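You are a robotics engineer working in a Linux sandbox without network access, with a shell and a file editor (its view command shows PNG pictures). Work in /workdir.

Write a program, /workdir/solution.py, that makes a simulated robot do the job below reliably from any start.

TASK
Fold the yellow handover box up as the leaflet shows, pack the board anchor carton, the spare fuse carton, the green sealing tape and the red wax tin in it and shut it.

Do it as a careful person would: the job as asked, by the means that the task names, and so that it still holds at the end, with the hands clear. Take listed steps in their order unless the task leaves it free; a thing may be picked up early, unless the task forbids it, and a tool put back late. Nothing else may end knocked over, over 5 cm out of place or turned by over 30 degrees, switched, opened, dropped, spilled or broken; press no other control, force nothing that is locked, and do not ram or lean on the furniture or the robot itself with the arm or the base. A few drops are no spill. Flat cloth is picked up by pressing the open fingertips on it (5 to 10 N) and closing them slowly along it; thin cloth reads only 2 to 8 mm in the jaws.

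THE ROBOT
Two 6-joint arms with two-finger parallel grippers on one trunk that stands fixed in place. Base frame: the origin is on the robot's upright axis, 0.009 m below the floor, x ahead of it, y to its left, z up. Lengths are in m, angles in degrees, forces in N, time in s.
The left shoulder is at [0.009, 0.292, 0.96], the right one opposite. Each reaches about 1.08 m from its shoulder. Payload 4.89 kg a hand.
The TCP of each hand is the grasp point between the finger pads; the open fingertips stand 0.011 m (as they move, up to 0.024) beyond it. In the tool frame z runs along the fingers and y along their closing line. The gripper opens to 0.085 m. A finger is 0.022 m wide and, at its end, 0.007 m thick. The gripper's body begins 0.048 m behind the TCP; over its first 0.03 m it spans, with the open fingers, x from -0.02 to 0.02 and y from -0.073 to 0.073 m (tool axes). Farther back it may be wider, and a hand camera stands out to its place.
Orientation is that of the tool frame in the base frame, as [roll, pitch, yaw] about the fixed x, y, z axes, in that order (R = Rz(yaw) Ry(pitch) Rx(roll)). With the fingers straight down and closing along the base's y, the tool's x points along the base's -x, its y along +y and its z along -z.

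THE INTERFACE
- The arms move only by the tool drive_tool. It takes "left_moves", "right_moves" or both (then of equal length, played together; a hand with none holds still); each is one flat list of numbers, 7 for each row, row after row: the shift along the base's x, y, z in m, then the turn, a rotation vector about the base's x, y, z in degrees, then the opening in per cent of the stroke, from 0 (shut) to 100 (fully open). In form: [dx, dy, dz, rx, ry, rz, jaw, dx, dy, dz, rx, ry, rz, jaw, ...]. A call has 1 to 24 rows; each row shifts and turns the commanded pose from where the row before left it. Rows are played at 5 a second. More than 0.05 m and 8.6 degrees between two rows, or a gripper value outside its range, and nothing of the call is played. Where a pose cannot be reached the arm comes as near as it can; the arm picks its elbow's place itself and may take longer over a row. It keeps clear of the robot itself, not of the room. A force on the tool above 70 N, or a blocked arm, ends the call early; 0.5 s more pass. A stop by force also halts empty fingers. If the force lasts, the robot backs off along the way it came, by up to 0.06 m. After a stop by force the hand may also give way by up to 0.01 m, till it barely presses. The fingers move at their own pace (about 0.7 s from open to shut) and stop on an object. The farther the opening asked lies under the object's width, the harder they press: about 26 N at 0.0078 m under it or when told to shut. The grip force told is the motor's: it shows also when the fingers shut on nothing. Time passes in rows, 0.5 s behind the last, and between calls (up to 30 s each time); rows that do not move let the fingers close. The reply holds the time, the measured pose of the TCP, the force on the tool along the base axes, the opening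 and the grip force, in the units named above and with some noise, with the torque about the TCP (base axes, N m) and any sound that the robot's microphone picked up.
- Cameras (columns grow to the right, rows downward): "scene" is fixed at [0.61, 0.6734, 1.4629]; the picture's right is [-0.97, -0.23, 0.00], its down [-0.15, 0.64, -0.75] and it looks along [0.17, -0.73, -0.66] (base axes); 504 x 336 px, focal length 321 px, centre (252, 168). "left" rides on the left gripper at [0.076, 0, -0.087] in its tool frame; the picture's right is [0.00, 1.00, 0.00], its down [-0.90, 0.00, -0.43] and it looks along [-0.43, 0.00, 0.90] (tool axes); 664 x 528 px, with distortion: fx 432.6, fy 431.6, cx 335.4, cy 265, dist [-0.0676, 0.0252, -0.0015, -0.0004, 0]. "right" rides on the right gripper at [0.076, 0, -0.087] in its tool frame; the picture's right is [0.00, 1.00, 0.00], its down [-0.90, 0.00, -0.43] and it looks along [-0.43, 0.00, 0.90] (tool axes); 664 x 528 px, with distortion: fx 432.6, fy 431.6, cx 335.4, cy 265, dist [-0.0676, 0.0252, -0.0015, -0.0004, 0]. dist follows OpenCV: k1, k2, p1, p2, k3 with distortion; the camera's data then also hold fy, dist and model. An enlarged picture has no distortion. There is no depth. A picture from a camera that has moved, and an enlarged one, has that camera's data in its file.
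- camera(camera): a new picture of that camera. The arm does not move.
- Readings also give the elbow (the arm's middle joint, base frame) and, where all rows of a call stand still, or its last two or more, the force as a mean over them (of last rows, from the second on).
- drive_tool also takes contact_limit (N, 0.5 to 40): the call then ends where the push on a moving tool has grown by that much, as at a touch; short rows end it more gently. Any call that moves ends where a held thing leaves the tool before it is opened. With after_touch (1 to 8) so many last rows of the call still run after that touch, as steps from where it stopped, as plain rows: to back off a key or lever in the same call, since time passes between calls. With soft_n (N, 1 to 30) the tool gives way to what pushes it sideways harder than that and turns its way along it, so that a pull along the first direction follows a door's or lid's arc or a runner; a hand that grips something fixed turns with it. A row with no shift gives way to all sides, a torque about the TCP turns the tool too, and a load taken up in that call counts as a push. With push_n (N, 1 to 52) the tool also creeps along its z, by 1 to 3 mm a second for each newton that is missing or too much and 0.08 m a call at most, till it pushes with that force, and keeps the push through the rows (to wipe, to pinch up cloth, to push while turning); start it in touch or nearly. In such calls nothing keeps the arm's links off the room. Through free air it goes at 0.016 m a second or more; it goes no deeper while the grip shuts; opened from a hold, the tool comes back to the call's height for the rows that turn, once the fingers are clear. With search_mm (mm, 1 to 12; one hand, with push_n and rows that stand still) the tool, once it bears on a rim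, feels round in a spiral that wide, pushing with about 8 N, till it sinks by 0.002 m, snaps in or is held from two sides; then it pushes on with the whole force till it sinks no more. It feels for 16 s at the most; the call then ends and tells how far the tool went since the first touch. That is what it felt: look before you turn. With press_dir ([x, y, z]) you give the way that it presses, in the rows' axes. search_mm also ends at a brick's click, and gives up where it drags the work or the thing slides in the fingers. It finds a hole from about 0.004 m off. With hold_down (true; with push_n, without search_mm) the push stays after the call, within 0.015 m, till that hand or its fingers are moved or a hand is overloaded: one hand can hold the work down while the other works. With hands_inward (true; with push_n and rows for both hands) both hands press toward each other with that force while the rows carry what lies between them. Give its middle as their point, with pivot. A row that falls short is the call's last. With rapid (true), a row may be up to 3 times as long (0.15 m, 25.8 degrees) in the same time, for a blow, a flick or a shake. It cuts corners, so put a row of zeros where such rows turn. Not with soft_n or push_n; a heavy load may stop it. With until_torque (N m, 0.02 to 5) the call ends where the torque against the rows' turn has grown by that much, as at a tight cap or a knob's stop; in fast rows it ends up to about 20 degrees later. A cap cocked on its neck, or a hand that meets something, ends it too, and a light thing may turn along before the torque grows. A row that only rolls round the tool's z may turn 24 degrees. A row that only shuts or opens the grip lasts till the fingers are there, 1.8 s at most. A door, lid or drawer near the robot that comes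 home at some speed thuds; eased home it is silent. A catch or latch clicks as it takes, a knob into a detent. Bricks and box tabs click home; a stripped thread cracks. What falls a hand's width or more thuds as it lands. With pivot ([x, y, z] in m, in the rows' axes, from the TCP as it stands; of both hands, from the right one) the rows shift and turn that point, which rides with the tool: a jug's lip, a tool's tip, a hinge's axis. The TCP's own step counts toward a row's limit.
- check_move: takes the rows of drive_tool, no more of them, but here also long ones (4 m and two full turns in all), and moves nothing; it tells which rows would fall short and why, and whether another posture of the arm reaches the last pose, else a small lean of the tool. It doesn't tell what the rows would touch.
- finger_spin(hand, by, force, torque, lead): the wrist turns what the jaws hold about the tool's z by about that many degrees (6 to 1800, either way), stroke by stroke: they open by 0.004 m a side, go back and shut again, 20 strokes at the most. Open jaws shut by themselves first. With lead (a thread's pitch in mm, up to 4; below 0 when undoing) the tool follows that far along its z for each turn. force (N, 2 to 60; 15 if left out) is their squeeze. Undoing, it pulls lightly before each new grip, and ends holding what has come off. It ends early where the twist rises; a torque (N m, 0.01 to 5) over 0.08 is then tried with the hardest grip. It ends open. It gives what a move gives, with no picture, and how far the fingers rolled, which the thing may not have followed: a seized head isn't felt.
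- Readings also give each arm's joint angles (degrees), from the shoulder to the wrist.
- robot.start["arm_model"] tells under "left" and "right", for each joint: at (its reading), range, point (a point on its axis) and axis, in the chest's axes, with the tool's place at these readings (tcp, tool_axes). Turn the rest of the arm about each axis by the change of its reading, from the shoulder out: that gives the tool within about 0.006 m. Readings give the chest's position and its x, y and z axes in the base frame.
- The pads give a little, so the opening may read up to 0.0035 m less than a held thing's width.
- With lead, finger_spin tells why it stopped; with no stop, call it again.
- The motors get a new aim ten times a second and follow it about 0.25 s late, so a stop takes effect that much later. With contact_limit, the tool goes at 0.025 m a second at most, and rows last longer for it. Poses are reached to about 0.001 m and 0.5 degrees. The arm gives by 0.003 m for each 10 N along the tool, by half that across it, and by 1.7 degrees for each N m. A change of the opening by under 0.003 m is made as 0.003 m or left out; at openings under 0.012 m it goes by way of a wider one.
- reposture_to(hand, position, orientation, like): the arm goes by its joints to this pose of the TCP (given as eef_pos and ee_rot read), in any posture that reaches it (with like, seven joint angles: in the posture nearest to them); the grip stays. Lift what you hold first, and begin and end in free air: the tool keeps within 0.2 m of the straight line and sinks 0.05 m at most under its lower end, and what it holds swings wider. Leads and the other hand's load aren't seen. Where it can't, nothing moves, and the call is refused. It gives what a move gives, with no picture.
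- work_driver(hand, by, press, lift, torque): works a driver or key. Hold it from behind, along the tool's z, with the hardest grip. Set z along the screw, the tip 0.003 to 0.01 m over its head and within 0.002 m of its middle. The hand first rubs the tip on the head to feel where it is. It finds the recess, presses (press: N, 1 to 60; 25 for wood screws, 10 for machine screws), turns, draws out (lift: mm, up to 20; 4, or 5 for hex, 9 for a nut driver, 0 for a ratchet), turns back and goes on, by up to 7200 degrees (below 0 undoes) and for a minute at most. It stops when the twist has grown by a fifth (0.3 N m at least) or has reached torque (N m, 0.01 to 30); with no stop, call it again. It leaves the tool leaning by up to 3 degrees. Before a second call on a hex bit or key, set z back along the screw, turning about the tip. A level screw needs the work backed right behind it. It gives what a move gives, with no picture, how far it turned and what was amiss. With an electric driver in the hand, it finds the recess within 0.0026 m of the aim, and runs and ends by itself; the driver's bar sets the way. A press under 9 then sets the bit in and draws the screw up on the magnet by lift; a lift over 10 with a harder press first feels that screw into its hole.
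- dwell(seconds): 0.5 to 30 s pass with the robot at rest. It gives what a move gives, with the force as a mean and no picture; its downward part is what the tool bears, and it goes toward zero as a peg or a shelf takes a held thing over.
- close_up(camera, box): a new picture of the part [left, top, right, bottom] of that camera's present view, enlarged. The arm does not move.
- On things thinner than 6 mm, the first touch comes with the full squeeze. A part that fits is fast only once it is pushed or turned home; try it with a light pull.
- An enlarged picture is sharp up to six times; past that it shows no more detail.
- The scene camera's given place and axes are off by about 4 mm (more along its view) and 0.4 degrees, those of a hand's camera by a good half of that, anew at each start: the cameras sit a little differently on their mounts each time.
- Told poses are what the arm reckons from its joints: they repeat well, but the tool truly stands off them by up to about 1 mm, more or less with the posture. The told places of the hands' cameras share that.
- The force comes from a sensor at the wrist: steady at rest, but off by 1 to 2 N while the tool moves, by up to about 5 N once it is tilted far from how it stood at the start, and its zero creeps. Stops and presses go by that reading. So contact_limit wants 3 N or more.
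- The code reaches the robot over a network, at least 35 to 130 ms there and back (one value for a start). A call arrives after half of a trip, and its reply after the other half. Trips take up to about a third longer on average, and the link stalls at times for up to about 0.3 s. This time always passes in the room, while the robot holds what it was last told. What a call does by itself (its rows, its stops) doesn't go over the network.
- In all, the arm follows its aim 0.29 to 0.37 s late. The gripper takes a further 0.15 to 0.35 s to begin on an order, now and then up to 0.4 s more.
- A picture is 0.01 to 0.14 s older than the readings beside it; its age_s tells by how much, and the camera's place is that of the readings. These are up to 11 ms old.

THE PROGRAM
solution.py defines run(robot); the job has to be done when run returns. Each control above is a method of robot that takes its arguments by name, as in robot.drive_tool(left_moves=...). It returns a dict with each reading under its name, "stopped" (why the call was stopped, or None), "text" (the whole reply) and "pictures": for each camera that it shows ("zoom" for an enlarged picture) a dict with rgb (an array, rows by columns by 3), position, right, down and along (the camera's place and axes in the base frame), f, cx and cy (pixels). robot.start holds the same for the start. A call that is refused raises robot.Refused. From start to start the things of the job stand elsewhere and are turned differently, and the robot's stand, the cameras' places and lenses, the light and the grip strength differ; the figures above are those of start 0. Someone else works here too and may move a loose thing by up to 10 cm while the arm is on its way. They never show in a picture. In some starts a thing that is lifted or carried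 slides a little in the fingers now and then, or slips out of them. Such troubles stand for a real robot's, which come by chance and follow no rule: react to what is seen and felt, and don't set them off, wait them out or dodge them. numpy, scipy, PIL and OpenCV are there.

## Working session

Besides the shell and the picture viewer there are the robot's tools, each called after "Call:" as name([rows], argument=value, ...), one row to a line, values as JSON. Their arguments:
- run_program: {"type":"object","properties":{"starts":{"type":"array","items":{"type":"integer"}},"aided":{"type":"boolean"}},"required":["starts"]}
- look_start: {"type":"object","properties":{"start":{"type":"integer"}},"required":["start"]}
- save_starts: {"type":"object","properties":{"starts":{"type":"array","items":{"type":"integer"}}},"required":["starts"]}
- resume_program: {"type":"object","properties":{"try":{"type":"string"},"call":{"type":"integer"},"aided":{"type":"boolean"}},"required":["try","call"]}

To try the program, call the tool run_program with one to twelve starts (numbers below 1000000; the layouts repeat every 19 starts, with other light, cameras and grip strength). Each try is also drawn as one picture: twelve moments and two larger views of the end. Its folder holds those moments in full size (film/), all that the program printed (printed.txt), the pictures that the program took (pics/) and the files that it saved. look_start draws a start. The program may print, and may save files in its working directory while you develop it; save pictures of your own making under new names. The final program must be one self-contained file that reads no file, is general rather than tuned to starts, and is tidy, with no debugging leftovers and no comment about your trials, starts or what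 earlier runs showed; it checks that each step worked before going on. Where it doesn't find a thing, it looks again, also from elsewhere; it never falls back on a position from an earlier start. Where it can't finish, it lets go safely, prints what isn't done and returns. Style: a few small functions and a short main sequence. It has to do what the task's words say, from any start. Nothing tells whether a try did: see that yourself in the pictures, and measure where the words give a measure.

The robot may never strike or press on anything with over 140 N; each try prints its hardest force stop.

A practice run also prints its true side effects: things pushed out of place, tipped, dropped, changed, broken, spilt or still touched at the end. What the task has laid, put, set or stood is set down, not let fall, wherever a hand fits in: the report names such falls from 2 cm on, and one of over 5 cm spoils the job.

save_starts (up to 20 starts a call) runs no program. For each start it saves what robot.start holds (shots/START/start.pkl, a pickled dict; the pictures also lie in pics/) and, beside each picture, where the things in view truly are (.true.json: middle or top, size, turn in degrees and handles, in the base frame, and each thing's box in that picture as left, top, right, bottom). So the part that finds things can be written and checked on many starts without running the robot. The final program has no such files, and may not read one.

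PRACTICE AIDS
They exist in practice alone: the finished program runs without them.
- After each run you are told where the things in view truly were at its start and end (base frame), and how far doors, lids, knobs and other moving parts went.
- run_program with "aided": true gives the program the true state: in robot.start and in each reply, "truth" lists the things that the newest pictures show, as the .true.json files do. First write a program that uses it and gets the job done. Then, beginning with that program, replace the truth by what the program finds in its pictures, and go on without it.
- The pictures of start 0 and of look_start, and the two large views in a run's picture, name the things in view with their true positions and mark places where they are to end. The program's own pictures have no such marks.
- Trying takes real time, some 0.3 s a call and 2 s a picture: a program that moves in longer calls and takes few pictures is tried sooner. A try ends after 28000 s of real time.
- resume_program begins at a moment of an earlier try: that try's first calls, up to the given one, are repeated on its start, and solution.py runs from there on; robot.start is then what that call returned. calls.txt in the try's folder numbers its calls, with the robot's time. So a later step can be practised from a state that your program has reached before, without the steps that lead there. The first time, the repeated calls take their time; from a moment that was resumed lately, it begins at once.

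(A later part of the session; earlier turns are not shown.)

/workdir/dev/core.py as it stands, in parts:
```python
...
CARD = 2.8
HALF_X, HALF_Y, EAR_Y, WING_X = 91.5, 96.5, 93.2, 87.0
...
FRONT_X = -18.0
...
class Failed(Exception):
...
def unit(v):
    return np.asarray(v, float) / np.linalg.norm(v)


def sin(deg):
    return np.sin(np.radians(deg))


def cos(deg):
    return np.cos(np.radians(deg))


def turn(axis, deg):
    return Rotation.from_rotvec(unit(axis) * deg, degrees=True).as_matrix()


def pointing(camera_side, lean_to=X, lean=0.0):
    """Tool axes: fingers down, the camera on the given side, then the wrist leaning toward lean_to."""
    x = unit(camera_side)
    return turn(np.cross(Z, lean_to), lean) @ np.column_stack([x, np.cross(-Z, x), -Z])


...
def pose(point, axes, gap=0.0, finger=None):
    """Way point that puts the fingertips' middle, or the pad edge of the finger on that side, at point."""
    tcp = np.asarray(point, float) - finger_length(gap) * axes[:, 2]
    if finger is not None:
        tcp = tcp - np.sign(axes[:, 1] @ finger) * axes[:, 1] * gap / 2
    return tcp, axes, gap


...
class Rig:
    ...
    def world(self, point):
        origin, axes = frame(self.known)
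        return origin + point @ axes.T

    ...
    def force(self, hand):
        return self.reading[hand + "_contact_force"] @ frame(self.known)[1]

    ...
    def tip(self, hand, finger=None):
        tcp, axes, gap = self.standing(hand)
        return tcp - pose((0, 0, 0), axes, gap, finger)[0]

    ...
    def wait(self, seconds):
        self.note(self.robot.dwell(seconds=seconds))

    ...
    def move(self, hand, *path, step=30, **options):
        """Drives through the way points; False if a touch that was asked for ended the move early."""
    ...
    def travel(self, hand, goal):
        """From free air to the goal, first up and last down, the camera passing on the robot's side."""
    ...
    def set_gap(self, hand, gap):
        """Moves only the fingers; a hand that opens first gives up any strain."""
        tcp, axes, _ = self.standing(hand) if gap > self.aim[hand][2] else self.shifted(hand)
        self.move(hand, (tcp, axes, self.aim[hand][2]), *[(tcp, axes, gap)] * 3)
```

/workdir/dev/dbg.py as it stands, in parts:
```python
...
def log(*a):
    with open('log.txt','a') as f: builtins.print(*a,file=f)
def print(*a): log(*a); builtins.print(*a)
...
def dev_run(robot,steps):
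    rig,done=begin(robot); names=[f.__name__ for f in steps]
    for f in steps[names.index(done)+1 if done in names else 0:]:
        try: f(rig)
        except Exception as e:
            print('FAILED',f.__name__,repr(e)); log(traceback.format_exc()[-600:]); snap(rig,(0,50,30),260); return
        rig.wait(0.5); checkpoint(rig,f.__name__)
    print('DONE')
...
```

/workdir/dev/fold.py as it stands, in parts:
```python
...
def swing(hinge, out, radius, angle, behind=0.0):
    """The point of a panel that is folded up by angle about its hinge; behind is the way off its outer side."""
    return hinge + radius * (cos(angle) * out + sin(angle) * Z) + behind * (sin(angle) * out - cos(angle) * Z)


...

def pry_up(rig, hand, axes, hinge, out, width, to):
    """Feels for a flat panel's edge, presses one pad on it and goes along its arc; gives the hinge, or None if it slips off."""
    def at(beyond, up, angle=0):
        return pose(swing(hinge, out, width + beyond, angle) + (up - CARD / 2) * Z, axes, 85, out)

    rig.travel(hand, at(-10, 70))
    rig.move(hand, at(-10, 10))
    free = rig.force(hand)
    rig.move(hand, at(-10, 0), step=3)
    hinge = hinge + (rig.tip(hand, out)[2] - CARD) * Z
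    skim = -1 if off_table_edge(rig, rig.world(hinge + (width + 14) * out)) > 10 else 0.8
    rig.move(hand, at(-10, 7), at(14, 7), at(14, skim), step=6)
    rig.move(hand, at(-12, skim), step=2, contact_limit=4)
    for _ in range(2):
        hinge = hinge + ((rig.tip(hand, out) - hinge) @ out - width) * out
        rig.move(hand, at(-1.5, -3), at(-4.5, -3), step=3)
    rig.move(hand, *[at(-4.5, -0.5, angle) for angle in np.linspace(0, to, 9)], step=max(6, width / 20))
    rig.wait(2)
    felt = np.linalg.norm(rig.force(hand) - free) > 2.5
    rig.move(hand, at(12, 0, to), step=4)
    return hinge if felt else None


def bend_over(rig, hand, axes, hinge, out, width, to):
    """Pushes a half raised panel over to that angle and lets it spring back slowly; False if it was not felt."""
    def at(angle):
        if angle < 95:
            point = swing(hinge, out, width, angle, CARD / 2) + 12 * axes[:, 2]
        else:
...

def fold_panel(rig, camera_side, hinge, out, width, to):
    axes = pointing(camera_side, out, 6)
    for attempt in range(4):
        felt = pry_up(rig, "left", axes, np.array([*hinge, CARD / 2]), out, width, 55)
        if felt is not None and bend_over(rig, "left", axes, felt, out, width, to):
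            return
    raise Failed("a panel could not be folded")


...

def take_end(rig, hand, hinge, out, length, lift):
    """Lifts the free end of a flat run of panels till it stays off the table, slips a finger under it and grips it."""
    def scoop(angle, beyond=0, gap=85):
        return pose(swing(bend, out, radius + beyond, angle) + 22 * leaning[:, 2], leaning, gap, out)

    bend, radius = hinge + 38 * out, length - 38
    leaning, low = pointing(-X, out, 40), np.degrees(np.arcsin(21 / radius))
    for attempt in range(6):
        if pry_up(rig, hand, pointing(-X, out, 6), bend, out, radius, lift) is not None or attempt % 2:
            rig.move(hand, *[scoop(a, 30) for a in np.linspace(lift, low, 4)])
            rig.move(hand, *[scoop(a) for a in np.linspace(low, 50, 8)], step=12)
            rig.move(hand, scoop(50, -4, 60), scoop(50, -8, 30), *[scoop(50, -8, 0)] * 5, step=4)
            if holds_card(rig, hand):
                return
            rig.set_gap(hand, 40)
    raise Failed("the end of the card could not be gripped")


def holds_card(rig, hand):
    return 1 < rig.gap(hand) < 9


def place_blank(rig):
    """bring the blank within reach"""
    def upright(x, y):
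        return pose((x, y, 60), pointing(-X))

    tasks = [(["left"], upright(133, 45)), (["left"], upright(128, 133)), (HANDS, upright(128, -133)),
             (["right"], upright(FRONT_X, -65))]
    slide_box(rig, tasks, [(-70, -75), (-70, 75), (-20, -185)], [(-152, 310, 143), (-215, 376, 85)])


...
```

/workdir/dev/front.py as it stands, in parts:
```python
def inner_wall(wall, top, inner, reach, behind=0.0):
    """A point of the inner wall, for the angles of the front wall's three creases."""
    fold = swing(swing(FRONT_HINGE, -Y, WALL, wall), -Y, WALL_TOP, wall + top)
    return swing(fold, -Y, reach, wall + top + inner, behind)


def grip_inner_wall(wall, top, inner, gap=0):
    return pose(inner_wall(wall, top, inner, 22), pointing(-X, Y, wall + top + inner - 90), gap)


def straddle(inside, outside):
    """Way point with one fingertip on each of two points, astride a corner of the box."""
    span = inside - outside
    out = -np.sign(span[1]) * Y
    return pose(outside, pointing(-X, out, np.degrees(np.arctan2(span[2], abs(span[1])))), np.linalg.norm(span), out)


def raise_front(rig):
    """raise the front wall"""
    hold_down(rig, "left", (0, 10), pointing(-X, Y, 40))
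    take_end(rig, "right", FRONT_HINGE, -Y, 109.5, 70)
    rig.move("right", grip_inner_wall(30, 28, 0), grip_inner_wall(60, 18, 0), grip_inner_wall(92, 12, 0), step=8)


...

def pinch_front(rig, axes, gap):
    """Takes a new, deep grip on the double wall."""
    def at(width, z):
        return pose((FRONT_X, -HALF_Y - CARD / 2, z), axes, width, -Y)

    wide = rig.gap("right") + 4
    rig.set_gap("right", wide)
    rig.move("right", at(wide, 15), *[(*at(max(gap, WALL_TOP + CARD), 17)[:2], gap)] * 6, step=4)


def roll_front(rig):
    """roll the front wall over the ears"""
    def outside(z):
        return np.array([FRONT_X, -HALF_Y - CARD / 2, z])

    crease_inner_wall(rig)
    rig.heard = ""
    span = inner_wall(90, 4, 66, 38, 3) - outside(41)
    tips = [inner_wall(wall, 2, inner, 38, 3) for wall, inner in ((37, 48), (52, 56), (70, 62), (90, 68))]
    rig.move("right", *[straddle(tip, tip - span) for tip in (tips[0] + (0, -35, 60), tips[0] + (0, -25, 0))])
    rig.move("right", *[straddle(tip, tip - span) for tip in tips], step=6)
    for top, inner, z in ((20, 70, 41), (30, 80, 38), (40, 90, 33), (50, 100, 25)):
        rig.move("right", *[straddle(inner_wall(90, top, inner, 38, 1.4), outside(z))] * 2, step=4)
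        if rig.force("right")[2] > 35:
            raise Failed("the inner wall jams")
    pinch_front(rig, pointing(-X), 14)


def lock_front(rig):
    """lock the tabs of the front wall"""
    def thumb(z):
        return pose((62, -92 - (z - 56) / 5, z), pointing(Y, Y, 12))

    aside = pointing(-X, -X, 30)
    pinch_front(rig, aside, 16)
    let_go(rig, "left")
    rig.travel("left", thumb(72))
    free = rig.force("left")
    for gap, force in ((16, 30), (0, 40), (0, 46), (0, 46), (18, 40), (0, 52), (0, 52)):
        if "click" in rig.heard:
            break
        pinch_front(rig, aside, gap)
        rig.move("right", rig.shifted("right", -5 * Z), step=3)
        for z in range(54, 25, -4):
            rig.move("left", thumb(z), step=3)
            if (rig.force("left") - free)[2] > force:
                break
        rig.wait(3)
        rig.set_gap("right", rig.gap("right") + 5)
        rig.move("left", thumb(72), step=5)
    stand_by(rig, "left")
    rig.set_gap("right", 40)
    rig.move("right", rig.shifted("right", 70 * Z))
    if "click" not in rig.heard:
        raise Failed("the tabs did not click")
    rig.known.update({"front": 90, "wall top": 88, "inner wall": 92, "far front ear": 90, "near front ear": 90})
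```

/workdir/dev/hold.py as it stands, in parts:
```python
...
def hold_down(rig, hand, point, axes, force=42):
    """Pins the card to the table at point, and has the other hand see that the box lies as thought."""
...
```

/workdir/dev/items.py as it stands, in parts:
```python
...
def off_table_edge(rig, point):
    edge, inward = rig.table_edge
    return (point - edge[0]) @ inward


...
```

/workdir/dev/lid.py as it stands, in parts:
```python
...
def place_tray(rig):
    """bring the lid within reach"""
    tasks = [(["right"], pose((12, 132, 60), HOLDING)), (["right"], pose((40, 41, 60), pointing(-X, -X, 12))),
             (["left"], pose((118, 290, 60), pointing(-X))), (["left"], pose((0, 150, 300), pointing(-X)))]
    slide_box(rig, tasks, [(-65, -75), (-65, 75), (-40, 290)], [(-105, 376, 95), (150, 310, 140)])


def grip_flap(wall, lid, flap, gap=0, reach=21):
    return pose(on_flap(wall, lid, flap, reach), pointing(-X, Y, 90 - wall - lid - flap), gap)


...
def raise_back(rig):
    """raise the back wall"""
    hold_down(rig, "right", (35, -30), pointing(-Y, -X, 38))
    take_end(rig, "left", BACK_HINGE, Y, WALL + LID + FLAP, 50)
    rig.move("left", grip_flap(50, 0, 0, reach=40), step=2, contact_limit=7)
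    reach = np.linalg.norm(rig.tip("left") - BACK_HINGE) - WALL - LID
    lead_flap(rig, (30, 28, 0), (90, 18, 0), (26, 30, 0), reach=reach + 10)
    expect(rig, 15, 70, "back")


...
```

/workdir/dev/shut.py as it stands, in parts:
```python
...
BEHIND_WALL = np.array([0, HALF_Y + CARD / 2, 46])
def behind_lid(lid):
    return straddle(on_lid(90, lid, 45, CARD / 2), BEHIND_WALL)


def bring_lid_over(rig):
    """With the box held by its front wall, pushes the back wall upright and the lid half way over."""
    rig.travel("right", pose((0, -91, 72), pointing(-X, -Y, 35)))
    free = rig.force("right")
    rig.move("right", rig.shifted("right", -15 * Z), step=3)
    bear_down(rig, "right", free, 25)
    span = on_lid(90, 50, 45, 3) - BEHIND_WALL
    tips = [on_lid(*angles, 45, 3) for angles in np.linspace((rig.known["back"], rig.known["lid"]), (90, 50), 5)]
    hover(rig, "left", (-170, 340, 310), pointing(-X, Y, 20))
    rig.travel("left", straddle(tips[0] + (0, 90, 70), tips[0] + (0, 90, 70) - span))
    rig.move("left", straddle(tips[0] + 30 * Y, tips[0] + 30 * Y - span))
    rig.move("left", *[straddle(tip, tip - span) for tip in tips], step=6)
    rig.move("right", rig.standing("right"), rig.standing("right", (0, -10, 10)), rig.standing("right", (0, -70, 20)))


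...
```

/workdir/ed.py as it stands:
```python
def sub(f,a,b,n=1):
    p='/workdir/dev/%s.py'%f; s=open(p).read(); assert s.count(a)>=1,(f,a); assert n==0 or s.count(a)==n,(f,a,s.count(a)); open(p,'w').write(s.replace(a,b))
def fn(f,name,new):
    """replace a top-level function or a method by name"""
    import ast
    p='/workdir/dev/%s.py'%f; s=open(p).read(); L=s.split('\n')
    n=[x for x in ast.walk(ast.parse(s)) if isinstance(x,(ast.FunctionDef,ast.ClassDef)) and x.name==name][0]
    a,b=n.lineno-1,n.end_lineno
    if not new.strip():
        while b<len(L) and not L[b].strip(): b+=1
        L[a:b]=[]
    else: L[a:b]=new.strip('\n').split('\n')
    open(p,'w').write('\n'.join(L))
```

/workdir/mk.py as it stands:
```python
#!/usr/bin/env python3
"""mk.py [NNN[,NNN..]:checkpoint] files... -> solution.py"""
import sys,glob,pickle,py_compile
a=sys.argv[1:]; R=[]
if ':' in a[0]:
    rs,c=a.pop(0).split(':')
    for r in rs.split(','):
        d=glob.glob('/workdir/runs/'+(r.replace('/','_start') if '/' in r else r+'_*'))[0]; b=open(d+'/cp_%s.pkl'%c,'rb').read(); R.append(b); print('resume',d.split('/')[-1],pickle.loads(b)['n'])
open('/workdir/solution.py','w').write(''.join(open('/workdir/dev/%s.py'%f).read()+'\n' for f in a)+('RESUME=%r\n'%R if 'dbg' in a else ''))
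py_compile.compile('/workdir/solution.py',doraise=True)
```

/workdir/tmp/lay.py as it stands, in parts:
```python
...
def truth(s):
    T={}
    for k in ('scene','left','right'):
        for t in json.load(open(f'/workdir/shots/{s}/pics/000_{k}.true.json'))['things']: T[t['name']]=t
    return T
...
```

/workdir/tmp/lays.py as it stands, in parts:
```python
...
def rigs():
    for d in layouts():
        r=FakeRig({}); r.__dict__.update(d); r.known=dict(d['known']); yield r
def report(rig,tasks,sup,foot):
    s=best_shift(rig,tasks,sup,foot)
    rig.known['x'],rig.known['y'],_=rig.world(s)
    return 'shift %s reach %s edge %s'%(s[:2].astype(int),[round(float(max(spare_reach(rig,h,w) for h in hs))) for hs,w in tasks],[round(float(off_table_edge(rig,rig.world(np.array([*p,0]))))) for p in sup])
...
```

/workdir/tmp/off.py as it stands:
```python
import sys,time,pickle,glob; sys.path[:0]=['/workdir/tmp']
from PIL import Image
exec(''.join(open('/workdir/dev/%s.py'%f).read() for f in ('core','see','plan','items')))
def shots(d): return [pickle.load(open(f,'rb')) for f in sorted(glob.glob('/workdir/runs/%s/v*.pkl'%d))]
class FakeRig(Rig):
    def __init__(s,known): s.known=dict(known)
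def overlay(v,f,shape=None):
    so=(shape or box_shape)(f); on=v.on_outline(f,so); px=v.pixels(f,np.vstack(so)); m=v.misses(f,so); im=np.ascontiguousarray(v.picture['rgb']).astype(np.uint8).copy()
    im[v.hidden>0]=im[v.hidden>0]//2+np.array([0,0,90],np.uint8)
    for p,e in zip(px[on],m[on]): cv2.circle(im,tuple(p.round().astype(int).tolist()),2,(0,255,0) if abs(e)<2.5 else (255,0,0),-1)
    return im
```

```bash
cd /workdir; cat > dev/y3.py <<'EOF'
def trial(rig,name,hinge,out,width,lean,press,down,stages,step):
    hand='left'; axes=pointing(Y,out,lean); hinge=np.array([*hinge,CARD/2])
    def at(beyond, up, angle=0):
        return pose(swing(hinge, out, width + beyond, angle) + (up - CARD / 2) * Z, axes, 85, out)
    rig.move(hand,at(7,12)); rig.move(hand,at(7,7)); rig.wait(0.5); free=rig.force(hand)
    rig.move(hand,at(7,-2.5),step=3); level=rig.tip(hand,out)[2]; hinge=hinge+level*Z
    rig.move(hand,at(7,-down),at(-0.45*press,-down),step=3)
    hinge = hinge + ((rig.tip(hand, out) - hinge) @ out - width) * out
    rig.move(hand,at(-0.45*press,-down),step=3)
    z0=rig.tip(hand,out)[2]; a0=rig.robot.truth[name]['now']; F=rig.force(hand)-free
    s='EXP lean %g press %g down %g step %g: a0 %.1f z0 %.1f F %.1f,%.1f |'%(lean,press,down,step,a0,z0,F@out,F[2]); last=0
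    for a in stages:
        if a: rig.move(hand,*[at(-0.45*press,-0.5,b) for b in np.linspace(last,a,3)],step=step); last=a
        else: rig.wait(3)
        an=rig.robot.truth[name]['now']; F=rig.force(hand)-free
        s+=' %.1f lag %.2f F %.1f,%.1f;'%(an,rig.tip(hand,out)[2]-z0-width*(sin(an)-sin(a0)),F@out,F[2])
    log(s)
    rig.move(hand,at(7,0,last),step=4)
def exper(rig):
    hold_down(rig, "right", (0, -50), pointing(-X, -Y, 40))
    for lean,press,down,stages,step in [(6,10,2,(5,10,15,0),3),(6,10,2,(15,0),6),(6,7,2,(5,10,15,0),3),(6,7,2,(15,0),6),(6,5,2,(5,10,15,0),3),(6,14,2,(5,10,15,0),3),(6,10,4,(5,10,15,0),3),(6,10,4,(15,0),6),
        (3,10,2,(5,10,15,0),3),(3,7,2,(5,10,15,0),3),(10,10,2,(5,10,15,0),3),(10,7,2,(5,10,15,0),3),(15,8,2,(5,10,15,0),3),(6,8,1,(15,0),1),(6,8,2,(5,10,15,0,0,0,0),3)]:
        trial(rig,'right side',(HALF_X,45),X,52,lean,press,down,stages,step)
def run(robot): dev_run(robot,[survey,place_blank,exper])
EOF
./mk.py 042/9:place_blank $(cat parts) dbg y3
```

```text
resume 042_start9 72
```

Call:
resume_program(try="042_start9", call=72, aided=true)

```text
start 9: the program ran to its end; ended at 370 s after 173 calls; force stops 0; side effects: spares is still touched; picture: runs/043_start9/film.png
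truly, at the start (base frame, m): yellow handover box middle [0.735, 0.304, 0.746], turned -16.0 degrees; board anchor carton middle [0.78, -0.023, 0.767], turned 57.0 degrees; yellow handover box inside top [0.735, 0.306, 0.748], turned -16.0 degrees; spare fuse carton middle [0.806, -0.152, 0.767], turned 63.0 degrees; green sealing tape middle [0.855, -0.065, 0.766], turned 60.0 degrees; red wax tin middle [0.731, -0.11, 0.767], turned 60.0 degrees; yellow handover box left front ear middle [0.588, 0.219, 0.746], turned to -0.0 degrees (shut 90.0, open 0.0); yellow handover box left side middle [0.621, 0.337, 0.746], turned to 0.0 degrees (shut 90.0, open 0.0); yellow handover box front wall middle [0.701, 0.186, 0.746], turned to -0.0 degrees (shut 90.0, open 0.0); yellow handover box left back ear middle [0.655, 0.455, 0.746], turned to 0.0 degrees (shut 90.0, open 0.0); yellow handover box wall top middle [0.693, 0.157, 0.746], turned to -0.0 degrees (shut 90.0, open 0.0); yellow handover box inner wall middle [0.684, 0.129, 0.746], turned to 0.0 degrees (shut 90.0, open 0.0); yellow handover box back wall middle [0.769, 0.423, 0.746], turned to -0.0 degrees (shut 90.0, open 0.0); spares board middle [0.793, -0.087, 0.751], turned 60.0 degrees; yellow handover box right front ear middle [0.814, 0.154, 0.746], turned to -0.0 degrees (shut 90.0, open 0.0); yellow handover box right side middle [0.848, 0.272, 0.746], turned to 0.0 degrees (shut 90.0, open 0.0)
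truly, at the end (base frame, m): yellow handover box middle [0.708, 0.293, 0.746], turned -15.0 degrees; board anchor carton middle [0.78, -0.023, 0.767], turned 57.0 degrees; yellow handover box inside top [0.708, 0.294, 0.748], turned -15.0 degrees; spare fuse carton middle [0.806, -0.152, 0.767], turned 63.0 degrees; green sealing tape middle [0.855, -0.065, 0.766], turned 60.0 degrees; yellow handover box right side middle [0.822, 0.263, 0.747], turned to 0.3 degrees (shut 90.0, open 0.0); yellow handover box front wall middle [0.677, 0.173, 0.746], turned to 0.0 degrees (shut 90.0, open 0.0); yellow handover box right back ear middle [0.853, 0.382, 0.747], turned to 0.0 degrees (shut 90.0, open 0.0); yellow handover box wall top middle [0.669, 0.144, 0.746], turned to -0.0 degrees (shut 90.0, open 0.0); yellow handover box inner wall middle [0.662, 0.116, 0.746], turned to -0.0 degrees (shut 90.0, open 0.0); yellow handover box right front ear middle [0.791, 0.144, 0.747], turned to 0.1 degrees (shut 90.0, open 0.0); yellow handover box left front ear middle [0.563, 0.204, 0.746], turned to -0.0 degrees (shut 90.0, open 0.0); yellow handover box left side middle [0.593, 0.322, 0.746], turned to 0.0 degrees (shut 90.0, open 0.0); yellow handover box back wall middle [0.739, 0.412, 0.746], turned to 0.0 degrees (shut 90.0, open 0.0); yellow handover box right lid wing middle [0.874, 0.502, 0.746], turned to 0.0 degrees (shut 90.0, open 0.0); yellow handover box left back ear middle [0.624, 0.441, 0.746], turned to 0.0 degrees (shut 90.0, open 0.0)
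truly, parts that move: yellow handover box left front ear turns from 90 (shut) to 0 (open) degrees: -0 at the start, -0 to -0 on the way, -0 at the end; yellow handover box left side turns from 90 (shut) to 0 (open) degrees: 0 at the start, 0 to 0 on the way, 0 at the end; yellow handover box front wall turns from 90 (shut) to 0 (open) degrees: -0 at the start, -0 to 0.1 on the way, 0 at the end; yellow handover box left back ear turns from 90 (shut) to 0 (open) degrees: 0 at the start, 0 to 0 on the way, 0 at the end; yellow handover box wall top turns from 90 (shut) to 0 (open) degrees: -0 at the start, -0 to -0 on the way, -0 at the end; yellow handover box inner wall turns from 90 (shut) to 0 (open) degrees: 0 at the start, 0 to 0 on the way, -0 at the end; yellow handover box back wall turns from 90 (shut) to 0 (open) degrees: -0 at the start, -0 to -0 on the way, 0 at the end; yellow handover box right front ear turns from 90 (shut) to 0 (open) degrees: -0 at the start, -0 to 0.1 on the way, 0.1 at the end
DONE
```

```bash
cd /workdir; grep EXP runs/043_start9/log.txt | cut -c5-
```

```text
lean 6 press 10 down 2 step 3: a0 -0.0 z0 0.3 F 13.5,1.4 | 4.4 lag -0.13 F 12.9,-1.8; 8.3 lag -0.02 F 11.7,-1.7; 13.2 lag 0.11 F 11.9,-2.2; 13.2 lag 0.14 F 11.1,-2.4;
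lean 6 press 10 down 2 step 6: a0 0.0 z0 0.2 F 14.4,1.2 | 13.1 lag 0.10 F 13.2,-1.8; 13.1 lag 0.20 F 12.2,-1.4;
lean 6 press 7 down 2 step 3: a0 0.0 z0 0.3 F 8.6,2.5 | 3.7 lag 0.26 F 9.0,-1.1; 8.1 lag 0.09 F 8.8,-1.7; 12.1 lag 0.14 F 10.3,-2.4; 12.3 lag 0.16 F 9.7,-2.5;
lean 6 press 7 down 2 step 6: a0 0.0 z0 0.3 F 5.9,3.3 | 12.2 lag 0.10 F 9.4,-2.8; 12.4 lag 0.05 F 8.6,-2.7;
lean 6 press 5 down 2 step 3: a0 0.1 z0 0.3 F 3.2,3.3 | 2.5 lag 0.19 F 2.7,-1.9; 5.9 lag 0.94 F 3.6,-3.5; 0.4 lag 10.90 F 0.8,-1.2; 0.4 lag 10.70 F 1.0,-1.2;
lean 6 press 14 down 2 step 3: a0 0.4 z0 0.3 F 14.5,3.0 | 3.8 lag 0.00 F 14.5,-1.2; 8.2 lag 0.06 F 14.0,-1.2; 11.9 lag 0.15 F 13.6,-1.6; 11.9 lag 0.18 F 12.9,-1.5;
lean 6 press 10 down 4 step 3: a0 0.0 z0 0.3 F 4.6,6.5 | 0.8 lag 1.05 F 0.1,-0.8; 0.8 lag 5.15 F -0.2,-1.2; 0.8 lag 10.05 F -0.1,-1.0; 0.8 lag 9.85 F -0.2,-0.7;
lean 6 press 10 down 4 step 6: a0 0.8 z0 0.3 F 4.6,6.5 | 11.0 lag 0.16 F 7.0,-3.1; 11.1 lag 0.40 F 5.0,-2.8;
lean 3 press 10 down 2 step 3: a0 -0.0 z0 0.2 F 8.4,4.0 | 3.0 lag -0.19 F 9.5,-1.2; 7.9 lag -0.31 F 10.2,-1.9; 11.7 lag -0.14 F 11.3,-2.5; 11.7 lag -0.21 F 10.3,-2.3;
lean 3 press 7 down 2 step 3: a0 0.0 z0 -0.1 F 1.8,4.0 | 2.3 lag 0.35 F 2.1,-1.3; 5.7 lag 0.57 F 3.9,-1.9; -0.0 lag 11.83 F 0.1,0.2; -0.0 lag 11.53 F 0.3,0.3;
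lean 10 press 10 down 2 step 3: a0 0.0 z0 0.6 F 3.6,5.5 | 2.5 lag 0.18 F 5.9,-1.4; 6.1 lag 0.15 F 7.0,-1.9; 10.9 lag 0.22 F 8.4,-1.7; 10.5 lag 0.27 F 7.8,-1.7;
lean 10 press 7 down 2 step 3: a0 0.0 z0 0.5 F 3.6,5.6 | 0.0 lag 2.14 F 0.0,-0.1; 0.0 lag 6.74 F -0.1,-0.1; 0.0 lag 10.84 F -0.1,-0.4; 0.0 lag 11.04 F -0.2,-0.3;
lean 15 press 8 down 2 step 3: a0 0.0 z0 1.0 F 3.9,4.7 | 0.0 lag 1.83 F 0.2,-1.0; 0.0 lag 5.57 F 0.5,-1.5; 0.0 lag 9.57 F 0.6,-1.4; 0.0 lag 9.57 F 0.7,-1.2;
lean 6 press 8 down 1 step 1: a0 0.0 z0 0.6 F 2.6,4.1 | 10.6 lag -0.05 F 8.1,-3.4; 10.6 lag -0.05 F 7.9,-3.0;
lean 6 press 8 down 2 step 3: a0 0.0 z0 0.4 F 4.2,5.3 | 1.2 lag -0.06 F 2.2,-1.1; 5.8 lag 0.07 F 3.6,-2.4; 0.3 lag 9.75 F 0.3,-0.3; 0.3 lag 9.65 F 0.1,-0.5; 0.3 lag 9.75 F 0.0,-0.4; 0.3 lag 9.75 F -0.1,-0.7; 0.3 lag 9.65 F 0.1,-0.3;
```

```bash
cd /workdir; cat > tmp/pry.py <<'EOF'
import re,glob,numpy as np
for f in sorted(glob.glob('runs/03[6-9]_*/log.txt')+glob.glob('runs/04[01]_*/log.txt')):
    L=[re.match(r'(\d+) ([LR]) (\S+) g(\S+) F (\S+)(.*)',l) for l in open(f)]; L=[m for m in L if m]
    P=[np.array(m[3].split(','),float) for m in L]; F=[np.array(m[5].split(','),float) for m in L]
    for i in range(len(L)-11):
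        if float(L[i][4])>84 and 70<P[i][2]<78 and 8<P[i+1][2]<14 and P[i+2][2]<8:
            out=P[i+2]-P[i+3]; out[2]=0; out=np.round(out/np.linalg.norm(out))
            fr=[(F[j]-F[i+1])@out for j in range(i+4,i+12)]
            nm=re.findall(r'(\w+)=',''.join(m[6] for m in L[i+5:i+9]))
            if nm: print(f[5:16].rstrip('/l'),nm[0],'lv %.1f %.1f Fz %.0f'%(P[i+2][2],P[i+4][2],(F[i+4]-F[i+1])[2]),' '.join('%.0f'%x for x in fr),'SLIP' if fr[5]<2 else '')
EOF
python3 tmp/pry.py
```

```text
037_start14 rs lv 3.7 4.2 Fz 1 8 8 8 12 10 11 11 10 
037_start14 ls lv 1.7 -1.0 Fz -0 12 12 11 12 13 13 10 9 
037_start14 fw lv 3.7 3.8 Fz 4 8 9 9 9 8 6 -0 -0 
037_start14 iw lv 3.6 3.7 Fz 4 12 12 10 9 8 6 4 4 
037_start14 l lv 4.0 4.3 Fz 3 8 8 7 7 7 4 3 2 
037_start7 rs lv 5.1 6.1 Fz 0 11 10 10 10 9 11 11 9 
037_start7 ls lv 5.9 5.8 Fz 4 11 11 10 11 13 12 11 10 
038_start5 rs lv 3.6 3.7 Fz 3 9 10 10 11 11 10 11 10 
038_start5 ls lv 2.0 -0.4 Fz -2 12 12 11 12 11 12 12 8 
038_start5 fw lv 4.3 4.5 Fz 5 7 7 8 8 9 6 -0 -1 
038_start5 iw lv 4.9 4.7 Fz 3 8 9 9 8 7 5 4 3 
038_start5 l lv 3.7 3.7 Fz 4 9 9 6 7 5 3 0 0 
038_start5 l lv 4.3 4.3 Fz 2 13 10 3 5 3 1 0 0 SLIP
038_start5 l lv 3.9 4.2 Fz 4 15 11 7 5 3 2 1 0 
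038_start7 rs lv 4.2 4.4 Fz 0 11 10 10 11 11 10 10 10 
038_start7 ls lv 4.6 4.0 Fz 4 14 11 10 12 11 12 12 11 
038_start7 fw lv 4.1 3.9 Fz 5 11 11 10 9 8 7 0 0 
038_start7 fw lv 4.1 3.9 Fz 4 12 11 10 10 8 6 5 5 
038_start7 l lv 4.1 4.4 Fz 5 6 8 6 5 7 3 2 -1 
038_start7 l lv 3.5 4.1 Fz 3 9 8 6 4 4 2 -0 -0 SLIP
038_start7 l lv 4.3 4.3 Fz 2 13 10 8 4 5 3 2 0 
039_start7 l lv 4.0 4.3 Fz 5 9 8 9 8 7 5 3 3 
040_start7 bw lv 4.1 4.5 Fz 5 9 9 8 8 8 6 4 3 
040_start7 rlw lv 3.8 4.1 Fz 2 10 11 10 11 10 10 10 10 
040_start7 llw lv 4.6 4.2 Fz 4 12 11 9 11 11 11 11 10 
040_start7 lf lv 4.2 4.3 Fz 2 10 10 10 10 10 10 10 9 
041_start0 rs lv 3.6 3.9 Fz 2 12 11 10 12 10 10 -0 0 
041_start0 rs lv 3.9 4.9 Fz 2 14 13 10 7 9 7 8 7 
041_start0 ls lv 4.3 4.0 Fz 5 14 13 10 13 12 -0 0 0 SLIP
041_start0 ls lv 4.5 3.8 Fz 5 17 12 12 11 11 11 10 8 
041_start0 iw lv 4.6 4.3 Fz 4 13 12 8 8 8 6 0 -0 
041_start0 iw lv 4.6 4.4 Fz 2 15 14 6 9 7 6 4 4 
041_start0 fw lv 4.4 5.0 Fz 8 5 0 -0 1 0 1 1 2 SLIP
041_start0 l lv 3.7 4.1 Fz 3 4 4 7 8 7 4 3 2 
041_start0 rlw lv 4.0 4.0 Fz 0 10 10 12 10 0 0 0 0 SLIP
041_start0 rlw lv 4.1 4.3 Fz -0 16 13 13 12 -0 1 -0 0 SLIP
041_start0 rlw lv 4.1 4.9 Fz 1 16 14 13 13 14 13 12 11 
041_start1 rs lv 4.3 4.5 Fz 1 12 12 12 11 10 10 9 9 
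041_start1 ls lv 4.6 3.9 Fz 4 14 12 12 11 11 13 10 10 
041_start1 iw lv 4.5 4.3 Fz 5 16 14 8 8 8 7 -0 0 
041_start1 iw lv 4.4 4.4 Fz 5 14 12 7 8 7 5 4 3 
041_start1 fw lv 4.7 5.0 Fz 4 4 1 1 1 1 1 2 2 SLIP
041_start1 fw lv 4.2 4.7 Fz 7 6 0 1 0 1 1 2 3 SLIP
041_start12 rs lv 3.5 4.2 Fz 2 10 10 10 12 10 12 10 8 
041_start12 ls lv 1.3 -1.1 Fz -1 13 12 9 12 12 11 9 8 
041_start12 fw lv 4.0 4.3 Fz 4 5 7 7 9 8 6 -0 -0 
041_start12 fw lv 4.1 4.3 Fz 4 3 -0 0 0 1 1 2 2 SLIP
041_start12 fw lv 3.8 4.4 Fz 5 3 -0 -0 -0 -0 1 1 1 SLIP
041_start3 rs lv 3.9 4.2 Fz 1 8 9 11 11 12 0 0 0 SLIP
041_start3 rs lv 4.0 5.1 Fz 1 13 11 11 11 9 10 8 8 
041_start3 ls lv 1.2 -1.5 Fz 0 14 13 13 9 12 10 10 7 
041_start3 fw lv 3.4 3.1 Fz 3 10 10 8 8 8 6 1 0 
041_start3 iw lv 3.7 3.2 Fz 4 10 10 8 7 7 6 4 3 
041_start9 rs lv 3.8 4.1 Fz 1 11 9 12 12 10 10 9 8 
```

```bash
cd /workdir; cat > tmp/e.py <<'EOF'
import sys; sys.path.insert(0,'/workdir')
from ed import *
fn('fold','pry_up','''
def pry_up(rig, hand, axes, hinge, out, width, to):
    """Lifts a flat panel by pressing one pad against its edge and going along that edge's arc; False if it slips off."""
    def at(radius, up, angle=0):
        return pose(swing(hinge, out, radius, angle) + (up - CARD / 2) * Z, axes, 85, out)

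    def pressure(angle):
        return (rig.force(hand) - free) @ swing(0, out, 1, angle)

    skim = 0.5 if -10 < off_table_edge(rig, rig.world(hinge + width * out)) < 20 else -2.5
    rig.travel(hand, at(width + 11, 70))
    rig.move(hand, at(width + 11, 7))
    free = rig.force(hand)
    rig.move(hand, at(width + 11, skim), step=3)
    for radius in width - np.arange(0, 13, 3):
        rig.move(hand, at(radius, skim), step=3)
        if pressure(0) > 6.5:
            break
    radius, level = (rig.tip(hand, out) - hinge) @ out - 4, rig.tip(hand, out)[2]
    rig.move(hand, at(radius, level - 2))
    for angle in (4, *np.linspace(10, to, 6)):
        rig.move(hand, at(radius, level, angle - 3), at(radius, level, angle), step=max(3, width / 40))
        radius = max(radius - np.clip((9 * cos(angle) - pressure(angle)) / 3, -2, 2), width - 16)
    rig.wait(2)
    felt = np.linalg.norm(rig.force(hand) - free) > 2
    rig.move(hand, at(width + 12, 0, to), step=4)
    return felt
''')
fn('fold','fold_panel','''
def fold_panel(rig, camera_side, hinge, out, width, to):
    panel = pointing(camera_side, out, 6), np.array([*hinge, CARD / 2]), out, width
    for attempt in range(7):
        if pry_up(rig, "left", *panel, 52) and bend_over(rig, "left", *panel, to):
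            return
    raise Failed("a panel could not be folded")
''')
fn('fold','take_end','''
def take_end(rig, hand, hinge, out, length, lift, aside=0):
    """Lifts the free end of a flat run of panels till it stays off the table, slips a finger under it and grips it."""
    def scoop(angle, beyond=0, gap=85, axes=pointing(-X, out, 30)):
        return pose(swing(bend, out, radius + beyond, angle) - swing(0, out, 22, 60), axes, gap, out)

    bend, radius = hinge + 38 * out, length - 38
    low, gripping = np.degrees(np.arcsin(22 / radius)), pointing(-X, out, 30, aside)
    for attempt in range(8):
        if pry_up(rig, hand, pointing(-X, out, 6), bend, out, radius, lift) or attempt % 2:
            rig.move(hand, *[scoop(a, 25) for a in np.linspace(lift, low, 4)])
            rig.move(hand, *[scoop(a) for a in np.linspace(low, 60, 8)], step=12)
            rig.move(hand, *[scoop(60, 0, gap, gripping) for gap in (60, 30, 0, 0, 0, 0, 0)], step=4)
            if holds_card(rig, hand):
                return
            rig.set_gap(hand, 40)
    raise Failed("the end of the card could not be gripped")
''')
fn('core','pointing','''
def pointing(camera_side, lean_to=X, lean=0.0, aside=0.0):
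    """Tool axes: fingers down, the wrist leaning by aside toward the camera's side, then by lean toward lean_to."""
    x = unit(camera_side)
    return turn(np.cross(Z, lean_to), lean) @ turn(np.cross(Z, x), aside) @ np.column_stack([x, np.cross(-Z, x), -Z])
''')
sub('front','''inner_wall(wall, top, inner, 22), pointing(-X, Y, wall + top + inner - 90), gap)''','''inner_wall(wall, top, inner, 23), pointing(-X, Y, wall + top + inner - 90, ASIDE), gap)''')
sub('front','def inner_wall(','ASIDE = 28\n\n\ndef inner_wall(')
sub('front','109.5, 70)','109.5, 70, ASIDE)')
sub('front','def straddle(inside, outside):','def straddle(inside, outside, aside=ASIDE):')
sub('front','''    return pose(outside, pointing(-X, out, np.degrees(np.arctan2(span[2], abs(span[1])))), np.linalg.norm(span), out)''','''    lean = np.degrees(np.arctan2(span[2], abs(span[1])))
    return pose(outside, pointing(-X, out, lean, aside), np.linalg.norm(span), out)''')
sub('front','def pinch_front(rig, axes, gap):','def pinch_front(rig, gap):')
sub('front','z), axes, width, -Y)','z), pointing(-X, aside=ASIDE), width, -Y)')
sub('front','pinch_front(rig, pointing(-X), 14)','pinch_front(rig, 14)')
sub('front','''    aside = pointing(-X, -X, 30)
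    pinch_front(rig, aside, 16)
''','''    pinch_front(rig, 16)
''')
sub('front','pinch_front(rig, aside, gap)','pinch_front(rig, gap)')
sub('shut','CARD / 2), BEHIND_WALL)','CARD / 2), BEHIND_WALL, 0)')
sub('shut','- span))','- span, 0))',2)
sub('shut','tip - span) for','tip - span, 0) for')
sub('lid','grip_flap(50, 0, 0, reach=40)','grip_flap(53, 0, 0, reach=40)')
sub('fold','''(["right"], upright(FRONT_X, -65))]''','''(["right"], upright(FRONT_X, -125)), (["right"], grip_inner_wall(82, 40, 0))]''')
EOF
python3 tmp/e.py; ./mk.py $(cat parts) dbg y2; cat > tmp/lays2.py <<'EOF'
from lays import *
import lays
exec(''.join(open('/workdir/dev/%s.py'%f).read() for f in ('fold','front','lid')))
def slide_box(rig,*a): print(report(rig,*a),end=' || ')
for s,rig in enumerate(rigs()):
    print(s,end=' '); place_blank(rig); place_tray(rig); print()
EOF
cd tmp; rm lays.pkl; python3 lays2.py | grep shift
```

```text
0 shift [-65   0] reach [26, 36, 156, 250, 175] edge [35, 70, 59] || shift [0 0] reach [76, 115, 33, 80] edge [40, 74, 148] || 
1 shift [-65   0] reach [29, 29, 41, 129, 46] edge [72, 119, 86] || shift [-25 -75] reach [26, 67, 50, 105] edge [30, 76, 166] || 
2 shift [-60 -45] reach [72, 89, 26, 42, 28] edge [130, 130, 180] || shift [-55 -85] reach [25, 33, 157, 171] edge [80, 80, 105] || 
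3 shift [-30  35] reach [104, 137, 27, 50, 82] edge [87, 54, 161] || shift [-25 -65] reach [43, 25, 192, 170] edge [82, 49, 25] || 
4 shift [-45  35] reach [97, 124, 31, 50, 65] edge [109, 86, 176] || shift [-50 -45] reach [30, 26, 199, 191] edge [72, 48, 39] || 
5 shift [-120  -45] reach [196, 242, 92, 25, 96] edge [85, 29, 172] || shift [  -5 -150] reach [78, 25, 259, 181] edge [140, 85, 28] || 
6 shift [-55 -20] reach [169, 183, 124, 50, 26] edge [49, 52, 97] || shift [ -20 -115] reach [25, 32, 214, 211] edge [32, 35, 64] || 
7 shift [0 0] reach [100, 133, 23, 82, 107] edge [115, 104, 173] || shift [-20 -20] reach [35, 25, 188, 181] edge [102, 91, 100] || 
8 shift [-40   0] reach [27, 33, 71, 166, 94] edge [42, 83, 59] || shift [-10 -30] reach [26, 62, 38, 87] edge [29, 70, 153] || 
9 shift [-25 -65] reach [124, 118, 121, 112, 10] edge [12, 56, 28] || shift [ 10 -95] reach [1, 46, 104, 155] edge [-1, 43, 129] || 
10 shift [-35  75] reach [62, 88, -1, 4, 25] edge [44, 0, 124] || shift [  -5 -160] reach [28, 4, 102, 94] edge [90, 47, 7] || 
11 shift [-55 -25] reach [139, 176, 53, 25, 73] edge [123, 82, 202] || shift [-45 -65] reach [53, 26, 255, 214] edge [103, 62, 26] || 
12 shift [-45  -5] reach [126, 172, 25, 26, 96] edge [104, 34, 199] || shift [  -5 -145] reach [76, 25, 191, 128] edge [171, 101, 23] || 
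13 shift [-45  10] reach [26, 61, 30, 162, 185] edge [75, 34, 154] || shift [ 20 -10] reach [75, 66, 84, 87] edge [102, 61, 26] || 
14 shift [-80  40] reach [26, 70, 41, 179, 226] edge [103, 67, 178] || shift [0 0] reach [128, 110, 131, 109] edge [108, 71, 44] || 
15 shift [-60 -65] reach [115, 135, 61, 29, 28] edge [43, 38, 97] || shift [ -20 -135] reach [35, 27, 168, 160] edge [33, 27, 45] || 
16 shift [-60 -80] reach [163, 173, 128, 69, 26] edge [53, 66, 93] || shift [ -20 -110] reach [26, 43, 202, 214] edge [28, 42, 85] || 
17 shift [-45 -30] reach [29, 41, 25, 132, 88] edge [63, 60, 115] || shift [-20 -35] reach [25, 49, 66, 104] edge [48, 46, 67] || 
18 shift [-60 -50] reach [190, 221, 113, 26, 58] edge [68, 32, 143] || shift [ -15 -135] reach [53, 26, 251, 208] edge [91, 55, 27] || 
```

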